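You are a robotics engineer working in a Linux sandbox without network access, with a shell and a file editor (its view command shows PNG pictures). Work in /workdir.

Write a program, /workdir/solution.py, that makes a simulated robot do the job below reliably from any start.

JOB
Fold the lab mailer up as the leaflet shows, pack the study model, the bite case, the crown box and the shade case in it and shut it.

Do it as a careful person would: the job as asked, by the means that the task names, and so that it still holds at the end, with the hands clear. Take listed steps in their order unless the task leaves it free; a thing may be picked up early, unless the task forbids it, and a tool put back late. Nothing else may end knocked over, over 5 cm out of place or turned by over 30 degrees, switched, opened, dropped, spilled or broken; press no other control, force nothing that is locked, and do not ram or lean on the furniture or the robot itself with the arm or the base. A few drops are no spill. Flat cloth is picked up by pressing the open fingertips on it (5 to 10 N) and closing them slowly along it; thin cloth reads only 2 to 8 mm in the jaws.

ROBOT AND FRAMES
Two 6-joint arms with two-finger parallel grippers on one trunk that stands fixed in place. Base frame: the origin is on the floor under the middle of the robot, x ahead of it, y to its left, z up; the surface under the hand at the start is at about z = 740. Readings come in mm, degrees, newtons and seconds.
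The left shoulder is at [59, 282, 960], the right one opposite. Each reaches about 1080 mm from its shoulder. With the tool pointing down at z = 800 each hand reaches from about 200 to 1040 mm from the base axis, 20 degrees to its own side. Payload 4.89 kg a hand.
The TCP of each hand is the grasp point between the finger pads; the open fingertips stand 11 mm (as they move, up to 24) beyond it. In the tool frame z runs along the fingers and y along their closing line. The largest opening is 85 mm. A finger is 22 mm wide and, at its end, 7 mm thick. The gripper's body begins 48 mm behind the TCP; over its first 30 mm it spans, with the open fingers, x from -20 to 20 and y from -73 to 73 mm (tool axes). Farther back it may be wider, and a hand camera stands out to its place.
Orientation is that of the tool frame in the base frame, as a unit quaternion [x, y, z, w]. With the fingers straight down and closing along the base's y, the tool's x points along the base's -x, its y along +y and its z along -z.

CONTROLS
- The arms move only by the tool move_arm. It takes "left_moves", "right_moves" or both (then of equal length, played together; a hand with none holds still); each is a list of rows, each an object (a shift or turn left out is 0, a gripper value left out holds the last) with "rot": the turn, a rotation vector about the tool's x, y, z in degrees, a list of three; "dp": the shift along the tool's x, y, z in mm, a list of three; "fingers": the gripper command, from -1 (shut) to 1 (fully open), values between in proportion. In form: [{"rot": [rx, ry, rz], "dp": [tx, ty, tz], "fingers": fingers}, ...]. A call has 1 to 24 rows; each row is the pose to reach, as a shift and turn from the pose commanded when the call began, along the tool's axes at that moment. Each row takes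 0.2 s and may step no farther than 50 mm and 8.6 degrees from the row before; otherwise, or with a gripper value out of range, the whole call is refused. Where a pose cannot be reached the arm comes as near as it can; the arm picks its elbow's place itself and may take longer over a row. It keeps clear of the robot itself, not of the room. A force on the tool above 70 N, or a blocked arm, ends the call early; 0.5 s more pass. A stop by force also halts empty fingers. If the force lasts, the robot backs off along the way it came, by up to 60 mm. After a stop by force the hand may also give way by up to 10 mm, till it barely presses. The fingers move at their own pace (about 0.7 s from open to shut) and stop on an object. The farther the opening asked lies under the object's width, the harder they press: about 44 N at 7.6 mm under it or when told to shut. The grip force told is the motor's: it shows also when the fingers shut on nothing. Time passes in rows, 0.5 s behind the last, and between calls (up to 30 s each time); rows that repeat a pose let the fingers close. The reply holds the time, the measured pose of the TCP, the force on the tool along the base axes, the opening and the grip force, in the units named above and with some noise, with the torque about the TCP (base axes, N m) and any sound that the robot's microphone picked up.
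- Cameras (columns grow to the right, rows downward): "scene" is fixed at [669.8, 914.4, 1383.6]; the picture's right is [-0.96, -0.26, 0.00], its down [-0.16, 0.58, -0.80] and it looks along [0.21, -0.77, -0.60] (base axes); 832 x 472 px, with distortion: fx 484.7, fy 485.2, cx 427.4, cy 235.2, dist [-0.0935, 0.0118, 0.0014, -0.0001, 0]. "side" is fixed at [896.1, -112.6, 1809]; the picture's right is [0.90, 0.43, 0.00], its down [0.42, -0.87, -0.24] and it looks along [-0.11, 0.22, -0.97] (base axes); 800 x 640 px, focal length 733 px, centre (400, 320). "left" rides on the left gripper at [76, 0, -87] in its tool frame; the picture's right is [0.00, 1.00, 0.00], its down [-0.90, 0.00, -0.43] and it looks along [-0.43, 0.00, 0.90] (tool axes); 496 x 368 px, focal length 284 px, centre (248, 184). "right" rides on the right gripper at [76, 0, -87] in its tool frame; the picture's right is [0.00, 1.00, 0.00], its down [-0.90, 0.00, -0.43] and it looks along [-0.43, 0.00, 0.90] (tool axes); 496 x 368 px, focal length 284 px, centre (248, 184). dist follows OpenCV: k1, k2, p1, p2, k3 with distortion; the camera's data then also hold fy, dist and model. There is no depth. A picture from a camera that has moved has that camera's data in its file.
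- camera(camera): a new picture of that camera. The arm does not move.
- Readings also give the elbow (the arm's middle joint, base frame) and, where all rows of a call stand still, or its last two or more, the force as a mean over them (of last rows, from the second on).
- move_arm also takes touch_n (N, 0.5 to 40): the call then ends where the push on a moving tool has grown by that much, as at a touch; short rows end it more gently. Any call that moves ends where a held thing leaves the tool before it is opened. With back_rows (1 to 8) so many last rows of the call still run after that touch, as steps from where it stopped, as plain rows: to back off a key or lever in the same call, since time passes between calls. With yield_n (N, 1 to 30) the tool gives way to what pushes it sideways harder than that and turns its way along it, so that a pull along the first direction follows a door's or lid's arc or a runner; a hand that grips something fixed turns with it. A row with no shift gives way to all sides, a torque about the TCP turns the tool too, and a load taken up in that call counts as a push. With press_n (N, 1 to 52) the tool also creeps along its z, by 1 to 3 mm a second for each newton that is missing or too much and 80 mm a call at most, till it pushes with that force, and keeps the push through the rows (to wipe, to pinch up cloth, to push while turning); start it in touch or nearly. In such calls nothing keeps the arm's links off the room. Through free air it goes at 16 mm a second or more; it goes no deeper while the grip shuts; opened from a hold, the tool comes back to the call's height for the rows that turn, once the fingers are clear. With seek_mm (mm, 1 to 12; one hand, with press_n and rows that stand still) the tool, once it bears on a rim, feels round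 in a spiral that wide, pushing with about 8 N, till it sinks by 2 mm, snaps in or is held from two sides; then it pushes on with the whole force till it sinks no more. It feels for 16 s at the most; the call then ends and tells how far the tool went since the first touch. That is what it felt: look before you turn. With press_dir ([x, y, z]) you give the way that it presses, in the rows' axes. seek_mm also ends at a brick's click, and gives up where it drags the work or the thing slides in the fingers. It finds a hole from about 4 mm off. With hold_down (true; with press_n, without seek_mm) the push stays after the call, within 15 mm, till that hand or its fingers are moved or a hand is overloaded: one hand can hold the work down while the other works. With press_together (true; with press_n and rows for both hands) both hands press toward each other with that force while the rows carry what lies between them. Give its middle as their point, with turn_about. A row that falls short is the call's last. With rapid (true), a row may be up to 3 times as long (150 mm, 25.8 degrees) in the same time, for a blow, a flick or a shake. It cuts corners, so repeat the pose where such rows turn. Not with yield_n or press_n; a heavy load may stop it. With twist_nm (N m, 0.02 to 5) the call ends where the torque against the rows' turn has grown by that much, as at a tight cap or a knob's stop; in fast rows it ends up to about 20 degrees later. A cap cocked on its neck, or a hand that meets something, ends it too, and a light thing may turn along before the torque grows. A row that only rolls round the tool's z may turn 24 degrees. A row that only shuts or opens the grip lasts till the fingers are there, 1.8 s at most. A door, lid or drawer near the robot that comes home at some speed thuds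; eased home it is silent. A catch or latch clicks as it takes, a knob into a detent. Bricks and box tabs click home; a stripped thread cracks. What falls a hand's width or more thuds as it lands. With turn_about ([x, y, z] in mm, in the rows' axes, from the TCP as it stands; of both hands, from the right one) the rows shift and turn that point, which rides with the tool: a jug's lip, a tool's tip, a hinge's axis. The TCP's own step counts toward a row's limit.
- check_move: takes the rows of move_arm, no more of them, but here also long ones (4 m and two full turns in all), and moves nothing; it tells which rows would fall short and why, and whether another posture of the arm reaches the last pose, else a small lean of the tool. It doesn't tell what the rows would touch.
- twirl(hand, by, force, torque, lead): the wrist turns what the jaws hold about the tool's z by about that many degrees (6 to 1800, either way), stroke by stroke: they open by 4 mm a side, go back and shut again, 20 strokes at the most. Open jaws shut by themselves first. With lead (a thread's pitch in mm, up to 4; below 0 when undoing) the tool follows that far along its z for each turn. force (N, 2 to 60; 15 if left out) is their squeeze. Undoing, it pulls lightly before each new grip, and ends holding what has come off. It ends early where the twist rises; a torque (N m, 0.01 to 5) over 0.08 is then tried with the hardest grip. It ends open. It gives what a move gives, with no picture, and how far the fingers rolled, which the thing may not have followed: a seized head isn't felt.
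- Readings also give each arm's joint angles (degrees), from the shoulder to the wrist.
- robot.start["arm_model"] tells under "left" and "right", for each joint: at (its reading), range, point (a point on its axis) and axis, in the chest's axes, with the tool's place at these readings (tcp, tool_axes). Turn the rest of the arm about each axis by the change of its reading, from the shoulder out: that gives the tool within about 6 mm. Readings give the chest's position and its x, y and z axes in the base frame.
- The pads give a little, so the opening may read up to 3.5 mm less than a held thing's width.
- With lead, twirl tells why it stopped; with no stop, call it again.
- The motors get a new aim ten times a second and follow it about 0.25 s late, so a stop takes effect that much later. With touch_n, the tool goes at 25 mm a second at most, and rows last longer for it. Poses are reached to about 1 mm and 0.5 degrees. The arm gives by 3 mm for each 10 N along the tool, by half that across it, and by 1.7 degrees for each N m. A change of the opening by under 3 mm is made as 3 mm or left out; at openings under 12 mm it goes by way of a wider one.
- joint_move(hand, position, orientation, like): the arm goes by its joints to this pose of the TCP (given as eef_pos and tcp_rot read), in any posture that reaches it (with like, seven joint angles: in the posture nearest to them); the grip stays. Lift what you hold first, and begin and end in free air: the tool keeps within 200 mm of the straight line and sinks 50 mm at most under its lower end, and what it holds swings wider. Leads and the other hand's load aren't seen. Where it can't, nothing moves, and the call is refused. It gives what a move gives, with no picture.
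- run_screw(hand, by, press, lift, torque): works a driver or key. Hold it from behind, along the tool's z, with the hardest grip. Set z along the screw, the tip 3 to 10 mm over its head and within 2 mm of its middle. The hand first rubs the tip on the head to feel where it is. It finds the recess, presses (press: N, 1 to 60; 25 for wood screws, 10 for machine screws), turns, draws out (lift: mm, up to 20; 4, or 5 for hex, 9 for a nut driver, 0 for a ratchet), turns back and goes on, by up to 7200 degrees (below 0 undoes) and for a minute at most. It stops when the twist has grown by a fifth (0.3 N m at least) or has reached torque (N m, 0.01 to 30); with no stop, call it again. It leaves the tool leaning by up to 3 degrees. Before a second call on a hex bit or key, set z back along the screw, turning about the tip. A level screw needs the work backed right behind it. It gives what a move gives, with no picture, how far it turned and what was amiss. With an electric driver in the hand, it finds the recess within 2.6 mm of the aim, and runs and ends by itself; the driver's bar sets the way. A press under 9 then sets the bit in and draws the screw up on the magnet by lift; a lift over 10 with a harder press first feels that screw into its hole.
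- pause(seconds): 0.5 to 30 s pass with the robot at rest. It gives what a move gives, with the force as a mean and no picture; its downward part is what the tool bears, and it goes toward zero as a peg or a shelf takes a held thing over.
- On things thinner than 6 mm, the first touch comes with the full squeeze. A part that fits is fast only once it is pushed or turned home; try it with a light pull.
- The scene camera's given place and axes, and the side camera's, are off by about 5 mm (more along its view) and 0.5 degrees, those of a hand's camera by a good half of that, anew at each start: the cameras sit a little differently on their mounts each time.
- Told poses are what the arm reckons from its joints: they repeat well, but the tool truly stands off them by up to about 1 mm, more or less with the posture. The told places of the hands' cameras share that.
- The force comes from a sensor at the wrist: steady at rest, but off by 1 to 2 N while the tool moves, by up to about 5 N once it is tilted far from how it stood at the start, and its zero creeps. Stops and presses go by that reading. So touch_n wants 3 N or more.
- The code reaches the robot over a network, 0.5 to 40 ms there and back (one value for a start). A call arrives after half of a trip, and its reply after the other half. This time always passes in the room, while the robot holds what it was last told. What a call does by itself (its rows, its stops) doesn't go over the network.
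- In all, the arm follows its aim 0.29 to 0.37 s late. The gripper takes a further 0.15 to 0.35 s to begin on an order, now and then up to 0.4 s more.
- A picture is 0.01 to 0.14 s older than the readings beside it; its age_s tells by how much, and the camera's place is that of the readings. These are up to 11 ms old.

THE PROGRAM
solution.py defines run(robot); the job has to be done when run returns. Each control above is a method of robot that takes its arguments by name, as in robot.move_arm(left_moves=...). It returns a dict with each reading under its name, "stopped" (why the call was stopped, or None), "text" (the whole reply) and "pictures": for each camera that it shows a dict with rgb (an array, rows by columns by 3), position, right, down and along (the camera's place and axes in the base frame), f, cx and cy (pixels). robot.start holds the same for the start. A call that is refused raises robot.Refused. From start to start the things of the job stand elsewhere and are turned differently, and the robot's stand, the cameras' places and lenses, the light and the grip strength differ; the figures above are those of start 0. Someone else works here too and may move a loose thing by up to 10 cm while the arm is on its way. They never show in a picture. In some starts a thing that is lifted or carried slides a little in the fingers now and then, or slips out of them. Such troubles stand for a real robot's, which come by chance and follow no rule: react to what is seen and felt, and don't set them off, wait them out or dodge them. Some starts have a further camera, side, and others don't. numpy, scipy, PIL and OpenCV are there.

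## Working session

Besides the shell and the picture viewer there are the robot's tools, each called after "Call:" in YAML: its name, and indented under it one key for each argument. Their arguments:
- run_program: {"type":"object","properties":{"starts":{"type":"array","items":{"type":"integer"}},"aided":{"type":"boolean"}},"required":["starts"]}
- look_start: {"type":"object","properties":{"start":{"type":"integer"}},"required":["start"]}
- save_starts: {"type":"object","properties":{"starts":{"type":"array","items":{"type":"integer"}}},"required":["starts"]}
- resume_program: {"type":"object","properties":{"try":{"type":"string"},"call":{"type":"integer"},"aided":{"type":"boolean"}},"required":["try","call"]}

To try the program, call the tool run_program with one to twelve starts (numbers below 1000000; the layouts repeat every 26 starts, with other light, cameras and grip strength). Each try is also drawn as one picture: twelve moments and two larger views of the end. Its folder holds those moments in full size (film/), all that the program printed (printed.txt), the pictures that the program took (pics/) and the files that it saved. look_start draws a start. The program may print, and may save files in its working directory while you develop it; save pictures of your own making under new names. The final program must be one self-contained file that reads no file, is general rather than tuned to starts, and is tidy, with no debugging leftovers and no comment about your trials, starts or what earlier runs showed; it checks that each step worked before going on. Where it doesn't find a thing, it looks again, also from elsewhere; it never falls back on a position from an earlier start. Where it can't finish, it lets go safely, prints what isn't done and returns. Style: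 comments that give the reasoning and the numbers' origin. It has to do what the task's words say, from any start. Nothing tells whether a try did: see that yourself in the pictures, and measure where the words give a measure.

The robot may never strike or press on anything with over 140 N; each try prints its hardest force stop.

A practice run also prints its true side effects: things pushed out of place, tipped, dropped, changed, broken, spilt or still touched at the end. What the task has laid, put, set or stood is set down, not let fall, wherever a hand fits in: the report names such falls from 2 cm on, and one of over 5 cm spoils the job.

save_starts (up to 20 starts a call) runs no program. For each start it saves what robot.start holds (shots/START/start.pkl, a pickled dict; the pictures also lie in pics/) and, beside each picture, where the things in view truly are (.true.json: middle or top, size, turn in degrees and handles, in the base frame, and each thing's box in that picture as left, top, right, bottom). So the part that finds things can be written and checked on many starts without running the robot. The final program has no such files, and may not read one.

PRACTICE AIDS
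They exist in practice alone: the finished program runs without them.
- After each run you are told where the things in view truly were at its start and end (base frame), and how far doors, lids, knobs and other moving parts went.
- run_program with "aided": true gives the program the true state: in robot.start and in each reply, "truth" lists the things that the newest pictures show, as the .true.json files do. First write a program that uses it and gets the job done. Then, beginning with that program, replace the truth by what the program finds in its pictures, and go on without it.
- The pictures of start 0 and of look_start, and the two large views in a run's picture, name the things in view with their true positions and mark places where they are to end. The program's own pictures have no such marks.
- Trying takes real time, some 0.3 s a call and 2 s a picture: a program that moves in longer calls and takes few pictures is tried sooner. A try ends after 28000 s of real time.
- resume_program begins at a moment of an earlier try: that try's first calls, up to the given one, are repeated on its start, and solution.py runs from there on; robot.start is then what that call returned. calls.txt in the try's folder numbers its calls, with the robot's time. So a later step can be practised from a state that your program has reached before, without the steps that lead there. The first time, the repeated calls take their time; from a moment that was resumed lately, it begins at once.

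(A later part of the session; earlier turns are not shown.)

Call:
resume_program:
  try: "020_start23"
  call: 63
  aided: true

```text
start 23: the program ran to its end; ended at 208 s after 24 calls; force stops 0; side effects: lab mailer is still touched; picture: runs/030_start23/film.png
truly, at the start (base frame, mm): lab mailer middle [737.0, 18.0, 741.0], turned -109.0 degrees; study model middle [789.0, -324.0, 759.0], turned -22.0 degrees; lab mailer inside top [741.0, 17.0, 743.0], turned -109.0 degrees; bite case middle [868.0, -357.0, 758.0], turned -22.0 degrees; crown box middle [816.0, -250.0, 756.0], turned -22.0 degrees; shade case middle [896.0, -287.0, 755.0], turned -22.0 degrees; lab mailer front wall middle [655.0, 46.0, 741.0], turned to 0.0 degrees (shut 90.0, open 0.0); lab mailer left front ear middle [695.0, 159.0, 741.0], turned to -0.0 degrees (shut 90.0, open 0.0); lab mailer right front ear middle [618.0, -68.0, 741.0], turned to -0.0 degrees (shut 90.0, open 0.0); lab mailer left outer wall middle [779.0, 140.0, 741.0], turned to -0.0 degrees (shut 90.0, open 0.0); lab mailer right inner wall middle [675.0, -168.0, 741.0], turned to 0.0 degrees (shut 90.0, open 0.0); lab mailer left wall top middle [789.0, 172.0, 741.0], turned to 0.0 degrees (shut 90.0, open 0.0); lab mailer left inner wall middle [800.0, 204.0, 741.0], turned to 0.0 degrees (shut 90.0, open 0.0); lab mailer right outer wall middle [696.0, -104.0, 741.0], turned to -0.0 degrees (shut 90.0, open 0.0); lab mailer right wall top middle [685.0, -136.0, 741.0], turned to 0.0 degrees (shut 90.0, open 0.0); lab mailer back wall middle [820.0, -10.0, 741.0], turned to -0.0 degrees (shut 90.0, open 0.0)
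truly, at the end (base frame, mm): lab mailer middle [596.0, 264.0, 741.0], turned -94.0 degrees; study model middle [789.0, -324.0, 759.0], turned -22.0 degrees; lab mailer inside top [600.0, 264.0, 743.0], turned -94.0 degrees; bite case middle [868.0, -357.0, 758.0], turned -22.0 degrees; crown box middle [816.0, -250.0, 756.0], turned -22.0 degrees; shade case middle [896.0, -287.0, 755.0], turned -22.0 degrees; lab mailer left inner wall middle [604.0, 373.0, 809.0], turned to 72.4 degrees (shut 90.0, open 0.0); lab mailer right back ear middle [629.0, 165.0, 776.0], turned to 86.5 degrees (shut 90.0, open 0.0); lab mailer right front ear middle [551.0, 170.0, 775.0], turned to 85.0 degrees (shut 90.0, open 0.0); lab mailer left lid wing middle [688.0, 367.0, 855.0], turned to 0.0 degrees (shut 90.0, open 0.0); lab mailer back wall middle [660.0, 260.0, 771.0], turned to 76.1 degrees (shut 90.0, open 0.0); lab mailer left wall top middle [606.0, 400.0, 793.0], turned to 29.9 degrees (shut 90.0, open 0.0); lab mailer front wall middle [533.0, 269.0, 771.0], turned to 77.3 degrees (shut 90.0, open 0.0); lab mailer left back ear middle [642.0, 358.0, 776.0], turned to 86.0 degrees (shut 90.0, open 0.0); lab mailer right outer wall middle [587.0, 135.0, 742.0], turned to 0.6 degrees (shut 90.0, open 0.0); lab mailer left outer wall middle [604.0, 381.0, 766.0], turned to 52.3 degrees (shut 90.0, open 0.0)
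truly, parts that move: lab mailer front wall turns from 90 (shut) to 0 (open) degrees: 0 at the start, 0 to 92.4 on the way, 77.3 at the end; lab mailer left front ear turns from 90 (shut) to 0 (open) degrees: -0 at the start, -0 to 106.9 on the way, 89.2 at the end; lab mailer right front ear turns from 90 (shut) to 0 (open) degrees: -0 at the start, -0 to 114.5 on the way, 85 at the end; lab mailer left outer wall turns from 90 (shut) to 0 (open) degrees: -0 at the start, -0 to 93.8 on the way, 52.3 at the end; lab mailer right inner wall turns from 90 (shut) to 0 (open) degrees: 0 at the start, 0 to 0 on the way, 0 at the end; lab mailer left wall top turns from 90 (shut) to 0 (open) degrees: 0 at the start, 0 to 55.7 on the way, 29.9 at the end; lab mailer left inner wall turns from 90 (shut) to 0 (open) degrees: 0 at the start, 0 to 122.6 on the way, 72.4 at the end; lab mailer right outer wall turns from 90 (shut) to 0 (open) degrees: -0 at the start, -0 to 0.6 on the way, 0.6 at the end
[4] released t=167 [590.0, 259.0, 741.0] -91.0 0 BW=76 FW=77 RBE=87 RFE=85 | F [-1.5  1.5  0.7] [ 0.1 -0.1 -0.2] 0.0 28.4
[7] held t=173 [590.0, 259.0, 741.0] -91.0 0 BW=76 FW=77 LBE=87 RBE=87 RFE=85 | F [-1.3  1.5  0.7] [ 7.  -7.2 33.6] 0.0 0.0
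[8] under t=174 [590.0, 259.0, 741.0] -91.0 0 BW=76 FW=77 LBE=87 RBE=87 RFE=85 | F [-2.1  1.9 -0.3] [ 7.1 -8.  35.3] 0.0 0.0
[9] up t=179 [590.0, 259.0, 741.0] -91.0 0 BW=76 FW=77 LBE=89 LFE=89 LIW=6 LOW=88 LWT=7 RBE=87 RFE=85 | F [-4.4  2.5  0.6] [ 6.9 -7.9 35.4] 0.0 0.0
[10] opened t=181 [590.0, 259.0, 741.0] -91.0 0 BW=76 FW=77 LBE=89 LFE=89 LIW=4 LOW=87 LWT=5 RBE=87 RFE=85 | F [-4.   2.6  1. ] [ 6.8 -7.6 35.3] 52.0 0.0
[11] 60 t=184 [590.0, 259.0, 741.0] -91.0 0 BW=76 FW=77 LBE=105 LFE=107 LIW=13 LOW=94 LWT=39 RBE=87 RFE=85 | F [-2.7  2.3  2.3] [ 6.7 -7.3 35.1] 52.4 0.0
[12] vertical t=186 [590.0, 259.0, 741.0] -91.0 0 BW=76 FW=77 LBE=105 LFE=105 LIW=57 LOW=94 LWT=56 RBE=87 RFE=85 | F [-0.3 -0.   2.5] [ 6.  -7.1 35.2] 52.4 0.0
  STOP 13 stopped in row 10 (left hand): the held thing left the tool; the commanded pose is now the measured one
[14] down t=190 [590.0, 259.0, 741.0] -91.0 0 BW=76 FW=76 LBE=91 LFE=91 LIW=98 LOW=90 LWT=46 RBE=87 RFE=85 | F [2.  1.1 3.4] [ 5.8 -6.9 35. ] 34.8 0.0
[15] leaned t=194 [596.0, 264.0, 741.0] -94.0 0 BW=77 FW=77 LBE=89 LFE=89 LIW=111 LOW=89 LWT=43 RBE=86 RFE=85 | F [  8.9 -14.8  11.2] [-4.8  2.4 33.4] 26.8 0.0
[16] pinch t=195 [596.0, 264.0, 741.0] -94.0 0 BW=77 FW=77 LBE=89 LFE=89 LIW=112 LOW=89 LWT=44 RBE=86 RFE=85 | F [  6.1 -12.5  14.3] [-4.8  2.6 33.5] 25.2 0.0
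[17] press 8 t=198 [596.0, 264.0, 741.0] -94.0 0 BW=78 FW=79 LBE=90 LFE=90 LIW=116 LOW=90 LWT=51 RBE=86 RFE=85 | F [-0.4 -2.4 37.4] [-5.2  3.  32.9] 20.4 0.0
[18] press 3 t=200 [596.0, 264.0, 741.0] -94.0 0 BW=80 FW=80 LBE=90 LFE=90 LIW=121 LOW=90 LWT=49 RBE=86 RFE=85 | F [-1.9  0.8 33.7] [-2.9  0.7 35.2] 17.2 0.0
[19] press -1 t=202 [596.0, 264.0, 741.0] -94.0 0 BW=80 FW=80 LBE=90 LFE=90 LIW=123 LOW=90 LWT=51 RBE=86 RFE=85 | F [-6.5 -7.2 55.2] [-5.6  4.3 31.9] 15.6 0.0
[22] off t=208 [596.0, 264.0, 741.0] -94.0 0 BW=76 FW=77 LBE=86 LFE=89 LIW=72 LOW=52 LWT=30 RBE=86 RFE=85 | F [-0.7  1.2 -2.9] [-1.3  1.2 34.5] 60.0 0.0
[24] end t=208 [596.0, 264.0, 741.0] -94.0 0 BW=76 FW=77 LBE=86 LFE=89 LIW=72 LOW=52 LWT=30 RBE=86 RFE=85 | F [-0.7  1.2 -2.9] [-1.3  1.2 34.5] 60.0 0.0
```

```bash
cd /workdir && cat mk.sh && wc -l dev/*.py && cat dev/mv.py
```

```text
#!/bin/bash
cd /workdir; (cat dev/mv.py; for f in "$@"; do cat dev/$f.py; done) > solution.py
   17 dev/e1.py
   33 dev/e2.py
   19 dev/e3.py
   33 dev/e4.py
   16 dev/e5.py
   30 dev/e6.py
   27 dev/e7.py
  101 dev/f1.py
   11 dev/h.py
   36 dev/kin.py
  104 dev/lib.py
  107 dev/mv.py
   14 dev/o2.py
   30 dev/o3.py
   29 dev/ortho.py
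  223 dev/replica.py
   12 dev/t0.py
    8 dev/t1.py
   10 dev/t2.py
    6 dev/x1.py
    6 dev/x2.py
  872 total
import numpy as np, cv2, pickle, re
from scipy.spatial.transform import Rotation as Rot
np.set_printoptions(precision=1, suppress=True, linewidth=200)
HANDS=('left','right')
def unit(v):
    v=np.asarray(v,float); return v/np.linalg.norm(v)
def pose(p,R):
    T=np.eye(4); T[:3,:3]=R; T[:3,3]=p; return T
def rv(ax,a): return cv2.Rodrigues(unit(ax)*np.radians(a))[0]
def rz(a): return rv([0,0,1],a)
def cos(a): return np.cos(np.radians(a))
def sin(a): return np.sin(np.radians(a))
def axes(z,x=None,y=None):
    z=unit(z)
    if x is not None:
        x=np.asarray(x,float); x=unit(x-z*(x@z)); y=np.cross(z,x)
    else:
        y=np.asarray(y,float); y=unit(y-z*(y@z)); x=np.cross(y,z)
    return np.stack([x,y,z],1)
def between(A,B,t):
    r=Rot.from_matrix(A[:3,:3].T@B[:3,:3]).as_rotvec()
    return pose(A[:3,3]*(1-t)+B[:3,3]*t,A[:3,:3]@Rot.from_rotvec(r*t).as_matrix())
def gap(A,B):
    return np.linalg.norm(A[:3,3]-B[:3,3]),np.degrees(Rot.from_matrix(A[:3,:3].T@B[:3,:3]).magnitude())
def shift(T,d):
    T=T.copy(); T[:3,3]+=d; return T
def reach(w): return np.sqrt(57.5**2-(w/2-5.8)**2)-33.2
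def tip(p,R,off=(0,0,24)): return pose(np.array(p,float)-R@np.array(off,float),R)
CAMR=axes([-0.43,0,0.90],y=[0,1,0])
def look_pose(eye,target,right):
    R=axes(np.array(target,float)-eye,y=right)@CAMR.T
    return pose(np.array(eye,float)-R@np.array([76,0,-87.]),R)
def span(a,b,step): return np.linspace(a,b,int(np.ceil(abs(b-a)/step))+1)
class Rig:
    def __init__(s,robot):
        s.r=robot; s.last=robot.start; s.cmd={h:s.meas(h) for h in HANDS}; s.w={h:s.width(h) for h in HANDS}; s.n=0; s.truth={}; s.take(robot.start); s.B=np.eye(4); s.pressing=set()
    def meas(s,h): return pose(s.last[h+'_eef_pos'],Rot.from_quat(s.last[h+'_tcp_rot']).as_matrix())
    def width(s,h): return s.last[h+'_grip_width']
    def F(s,h): return s.B[:3,:3].T@s.last[h+'_force']
    def at(s,h): return np.linalg.inv(s.B)@s.cmd[h]
    def take(s,rep):
        if 'left_eef_pos' in rep: s.last=rep
        t=rep.get('truth')
        if t:
            if isinstance(t,dict): t=t.get('things',t)
            for x in t: s.truth[x['name']]=x
        for l in rep.get('text','').split('\n'):
            if l and not re.match(r'(time|left|right|chest|stopped|truth|taken)',l): print('   TEXT',s.n,l[:200])
        return rep
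    def cam(s,c):
        s.n+=1; return s.take(s.r.camera(camera=c))['pictures'][c]
    def play(s,paths,**kw):
        n=len(next(iter(paths.values()))); i=0
        while i<n:
            a={}; k=min(24,n-i)
            for h,p in paths.items():
                inv=np.linalg.inv(s.cmd[h]); rows=a[h+'_moves']=[]
                for T,w in p[i:i+24]:
                    D=inv@T; row={'dp':D[:3,3].tolist(),'rot':Rot.from_matrix(D[:3,:3]).as_rotvec(degrees=True).tolist()}
                    if abs(w-s.w[h])>.01: row['fingers']=float(np.clip(w/42.5-1,-1,1))
                    rows.append(row); s.w[h]=w
                s.cmd[h]=T
            s.n+=1; rep=s.take(s.r.move_arm(**a,**kw)); why=rep['stopped'] or ''
            short='out of reach' in rep['text']
            if short: print('  SHORT',s.n,[l for l in rep['text'].split('\n') if 'out of reach' in l])
            if why or short or 'press_n' in kw:
                for h in paths: s.cmd[h]=s.meas(h)
                if why and 'as much as was asked' not in why:
                    print('  STOP',s.n,why)
                    if 'limit' in why or 'blocked' in why: raise SystemError('force stop')
                if short: raise SystemError('short')
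                if 'left the tool' in why:
                    k=max(1,int(re.search(r'row (\d+)',why)[1])-2)
                    for h in paths: s.w[h]=-1 if i+k<n else s.w[h]
                elif why: break
            i+=k
        return rep
    def go(s,ways,mm=40,deg=8,hold=0,**kw):
        """ways: {hand: waypoint or list}; waypoint = pose in box frame, (pose, opening) or opening"""
        ways={h:(t if isinstance(t,list) else [t]) for h,t in ways.items()}
        for h in s.pressing&set(ways):
            s.play({h:[(shift(s.cmd[h],[0,0,z]),s.w[h]) for z in(6,12,18,22,22,22)]}); s.cmd[h]=s.meas(h); s.pressing.remove(h)
        paths={h:[] for h in ways}; cur={h:(s.cmd[h],s.w[h]) for h in ways}
        for k in range(max(map(len,ways.values()))):
            nx={}
            for h,t in ways.items():
                t=t[min(k,len(t)-1)]
                nx[h]=(s.B@t[0],t[1]) if isinstance(t,tuple) else (cur[h][0],t) if np.isscalar(t) else (s.B@t,cur[h][1])
            n=max(1,*[int(np.ceil(max(np.array(gap(cur[h][0],nx[h][0]))/(mm,deg))-1e-6)) for h in ways])
            for h in ways: paths[h]+=[(between(cur[h][0],nx[h][0],(i+1)/n),nx[h][1]) for i in range(n)]
            cur=nx
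        for h in ways: paths[h]+=[paths[h][-1]]*hold
        return s.play(paths,**kw)
    def press(s,h,n=35):
        s.pressing.add(h)
        return s.play({h:[(s.cmd[h],s.w[h])]*4},press_n=n,hold_down=True,press_dir=(s.cmd[h][:3,:3].T@[0,0,-1]).tolist())
    def wait(s,t): s.n+=1; return s.take(s.r.pause(seconds=t))
    def say(s,tag,*hs):
        for h in hs:
            print(f"[{s.n}] {tag} {h} p",(np.linalg.inv(s.B)@s.meas(h))[:3,3],'err',s.B[:3,:3].T@(s.meas(h)[:3,3]-s.cmd[h][:3,3]),'%.1f'%gap(s.meas(h),s.cmd[h])[1],'F',s.F(h),'w',s.width(h),s.last[h+'_grasp_force'])
    def box(s):
        m=s.truth['lab mailer']; c=m['centre']
        return pose([c[0],c[1],740],rz(m['yaw']))
    def rep(s,tag,*view):
        if type(s.r).__name__=='Sim': return s.r.report(tag,view or None)
        m=s.truth['lab mailer']; ab=lambda n:''.join(w[0] for w in n.split()).upper() if ' ' in n else n
        print(f"[{s.n}] {tag} t={s.last['time']:.0f}",m['centre'],m['yaw'],m.get('tilt'),' '.join(f"{ab(n[11:])}={t['now']:.0f}" for n,t in sorted(s.truth.items()) if abs(t.get('now',0))>2.5),'| F',s.F('left'),s.F('right'),s.width('left'),s.width('right'))
```

```bash
cd /workdir && cat dev/f1.py && cat dev/x1.py && cat dev/x2.py
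```

```text
X,Y,UP=np.eye(3)
EDGE=-17; ROLL=30
def side_hand(s): return HANDS[::-s]
def sideR(s,p,lean=0): return rv(X,lean)@axes([-s*cos(p),0,-sin(p)],x=-Y)
def frontR(p,yaw=25): return rz(yaw)@axes([0,cos(p),-sin(p)],y=-X)
FINGER=np.array([(i*x,j*y,-b) for b in np.arange(0,46.) for i in(1,-1) for j in(1,-1)
    for x,y in((11,4.4),(7.5,np.interp(b,[0,6.5,8.5],[4.4,10,12])),(17,13)) if x<17 or b>=38])
def ride(point,normal,to_edge,depth,R):
    Q=FINGER@R.T; Q=Q[Q@to_edge<=depth]
    return tip(point+normal*(1.4-(Q@normal).min()),R)
def above(T,z):
    return shift(T,UP*max(0,z-((FINGER+[0,0,24])@T[2,:3]).min()-T[2,3]))
def hold(g,h,x,y,R,n=35):
    T=tip([x,y,5.5-(FINGER@R.T)[:,2].min()],R)
    g.go({h:[(shift(T,(90-T[2,3]+24)*UP),0),shift(T,15*UP),T]}); g.press(h,n)
def back_wall(g):
    R=sideR(-1,37); RH=frontR(29,22)
    def on(a):
        u=np.array([0,cos(a),sin(a)]); n=np.array([0,sin(a),-cos(a)])
        Ra=sideR(-1,np.interp(a,[30,80],[37,55]),np.interp(a,[40,80,115,135],[0,-22,-10,0]))
        return ride([np.interp(a,[85,115],[-66,-50]),56.5,1.4]+u*np.interp(a,[20,85,115],[188,182,80]),n,-X,16.5,Ra)
    def seesaw(a): return tip([25,EDGE-85*cos(a),3-85*sin(a)],RH,(11,0,24))
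    low=tip([-66,244,7],R)
    g.go({'left':(shift(low,[-45,0,70]),0),'right':(shift(seesaw(0),60*UP),0)})
    g.go({'left':shift(low,-45*X),'right':shift(seesaw(0),4*UP)})
    g.go({'right':[seesaw(a) for a in span(0,12,2)]},hold=2); g.rep('seesaw',-160,15,600,(0,60,40))
    g.go({'left':low},mm=15)
    g.go({'right':[seesaw(a) for a in span(12,-6,3)]}); g.rep('rests',-160,15,600,(0,60,40))
    RH=RH@rz(ROLL); T=tip([15,-1,5.5-(FINGER@RH.T)[:,2].min()],RH)
    g.go({'right':[shift(T,[0,-30,30]),shift(T,12*UP),T]},mm=20); g.press('right'); g.rep('held',-160,15,600,(0,60,40))
    g.go({'left':[on(a) for a in span(14,70,6)]}); g.rep('70',-160,15,600,(0,60,80))
    g.go({'left':[on(a) for a in span(70,135,5)]},hold=2); g.rep('135',-170,10,600,(0,0,80))
    g.wait(8)
    g.go({'left':[on(a) for a in span(135,60,10)]+[shift(on(60),-60*X)]}); g.rep('back')
def front_wall(g):
    def on(a):
        u=np.array([0,-cos(a),sin(a)]); n=np.array([0,-sin(a),-cos(a)])
        return ride([-24,-56.5,1.4]+u*48,n,u,13,frontR(np.interp(a,[70,135],[28,45]),np.interp(a,[0,40],[28,25])))
    g.go({'right':[shift(g.at('right'),[0,-20,30]),shift(on(-5),[18,-26,70]),shift(on(-5),[18,-26,0])],'left':[shift(g.at('left'),[0,-200,20])]})
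    hold(g,'left',14,12,sideR(-1,44,0))
    g.go({'right':on(-5)}); g.rep('under',-20,20)
    g.go({'right':[on(a) for a in span(-5,134,7)]},hold=2); g.rep('135',-20,20)
    g.wait(8)
    g.go({'right':[on(a) for a in span(134,60,12)]+[shift(on(60),[0,-30,40])]}); g.rep('front')
def ear(g,s,t):
    wall=75 if t>0 else 79
    f,h=side_hand(s)
    up=np.array([0,t*cos(wall),sin(wall)]); out=np.array([0,t*sin(wall),-cos(wall)])
    def on(a):
        u=s*X*cos(a)-out*sin(a); n=s*X*sin(a)+out*cos(a)
        p=np.interp(a,[40,100,170],[47,56,72]); lean=np.interp(a,[0,90,170],[15,0,-24])
        r=np.interp(a,[60,90,130],[42,38,42])
        return above(ride([s*95,t*56.5,1.4]+u*r+up*13,n,u,53.5-r,sideR(s,p,-t*lean)),7)
    A=shift(on(0),t*14*Y)
    g.go({f:[shift(A,[s*45,0,45]),shift(A,[s*28,0,8]),A]})
    g.go({f:[on(a) for a in span(0,90,9)]}); g.rep('90')
    g.go({f:[on(a) for a in span(90,(168 if t>0 else 163),8)]},hold=3); g.rep('165')
    g.go({f:[on(a) for a in span(160,70,14)]+[shift(on(70),[s*40,0,50])]}); g.rep('ear')
def ears(g,s):
    f,h=side_hand(s)
    g.go({f:(tip([s*190,-60,130],sideR(s,55)),0),h:(tip([-s*60,-20,110],sideR(-s,88,10)),0)})
    hold(g,h,-s*35,5,sideR(-s,82,10))
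    ear(g,s,1); ear(g,s,-1)
def jaw(s,p,u,z,w,y=0,lean=9,inner=False):
    return tip([s*u,y,z],sideR(s,p,lean),(0,(s if inner else -s)*w/2,reach(w))),w
def notch(g,s):
    f,h=side_hand(s)
    def at(a,dz=0,extra=0,e=0):
        r=44*cos(e); y=56.5+48.3*cos(a)-r*sin(a); z=1.4+48.3*sin(a)+r*cos(a); w=2*y-3+extra
        return tip([s*(95-44*sin(e)),0,z+dz],rv(X,np.interp(a,[78,90],[0,5]))@axes(-UP,x=s*X),(0,0,reach(w))),w
    g.go({f:[shift(g.at(f),UP*90),at(66,40,4),at(66,6,4)]})
    g.go({f:at(66,-2,4)},mm=4,hold=2); g.rep('on ears',0,15)
    g.go({f:[at(a,-np.interp(a,[66,90],[2,4]),np.interp(a,[66,90],[4,-3]),np.interp(a,[72,88],[0,28])) for a in span(66,90,1.6)]},hold=4); g.rep('raised',0,15)
    g.press(f); g.rep('pressed',-20,45)
def roll(g,s,ease=lambda:0):
    f,h=side_hand(s)
    def lift(a):
        u=np.array([s*cos(a),0,sin(a)]); n=np.array([s*sin(a),0,-cos(a)]); r=np.interp(a,[25,90],[114,106])
        R=rz(-s*np.interp(a,[5,40],[12,0]))@sideR(s,np.interp(a,[20,90],[35,25]),np.interp(a,[30,90],[0,9]))
        return ride([s*98.3,np.interp(a,[15,70],[-44,0]),1.4]+u*r,n,u,127-r,R)
    g.go({f:[(shift(lift(-4),[s*35,0,90]),0),shift(lift(-4),s*35*X),lift(-4)]}); g.rep('under',-70,20)
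    g.go({f:[lift(a) for a in span(-4,94,6)]}); g.rep('up',-90,25)
    z0=1.4+106; u0=100
    g.go({f:[jaw(s,25,u0,z0,w,inner=True) for w in span(4,52,8)]},hold=2); g.rep('opened',-90,25)
    def over(b):
        p=np.interp(b,[0,60,115],[25,48,90]); r=45
        return jaw(s,p,98.3-r*sin(b)+3*cos(b),62.4+r*cos(b)+3*sin(b),52,inner=True)
    g.go({f:[over(b) for b in span(0,60,7)]}); g.rep('60',-90,25); ease()
    g.go({f:[jaw(s,p,100.5,48,52) for p in span(50,90,6)]}); g.rep('vertical',-90,35)
    g.go({f:[jaw(s,90,100,z,w) for z,w in zip(np.linspace(48,30,7),np.linspace(52,34,7))]},mm=3); g.rep('down',-90,35)
    J=lambda z,w,t=1:(tip([s*95.2,42*t,z],sideR(s,90,9+30*t)),w)
    g.go({f:[J(30,w,t) for w,t in zip(np.linspace(34,20,6),np.linspace(0,1,6))]},mm=6); g.rep('leaned',-90,35)
    g.go({f:J(28,6)},hold=1); g.rep('pinch',-90,35)
    for z in (8,3,-1,-5,-9):
        r=g.go({f:J(z,6)},mm=3,hold=2); g.rep('press %d'%z)
        if g.F(f)[2]>47: break
    g.go({f:J(25,6)},mm=6); g.go({f:J(25,60)},hold=1); g.go({f:J(95,60)}); g.rep('off',-90,35)

def rolls(g):
    g.go({'left':(tip([-200,-44,110],sideR(-1,45)),0)})
    notch(g,1); roll(g,-1)
def run(robot):
    g=Rig(robot); g.cam('side'); g.B=g.box()
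    def again(t): g.cam('side'); g.rep(t); g.B=g.box()
    back_wall(g); again('BW'); front_wall(g); again('FW'); ears(g,1); again('E1'); ears(g,-1); again('ears done')
    rolls(g); g.cam('left'); g.go({'left':30},hold=3); g.rep('open')
    g.go({'left':shift(g.at('left'),100*UP)}); g.cam('left'); g.cam('side'); g.rep('end')
def run(robot):
    g=Rig(robot); g.cam('right'); g.B=g.box(); g.w={'left':0,'right':20}
    g.wait(8)
    g.go({'right':[shift(g.at('right'),25*UP)]},mm=10); g.cam('side'); g.rep('released')
    hold(g,'right',35,10,sideR(1,82,10)); g.cam('side'); g.rep('held')
    roll(g,-1); g.cam('left'); g.cam('side'); g.rep('end')
```

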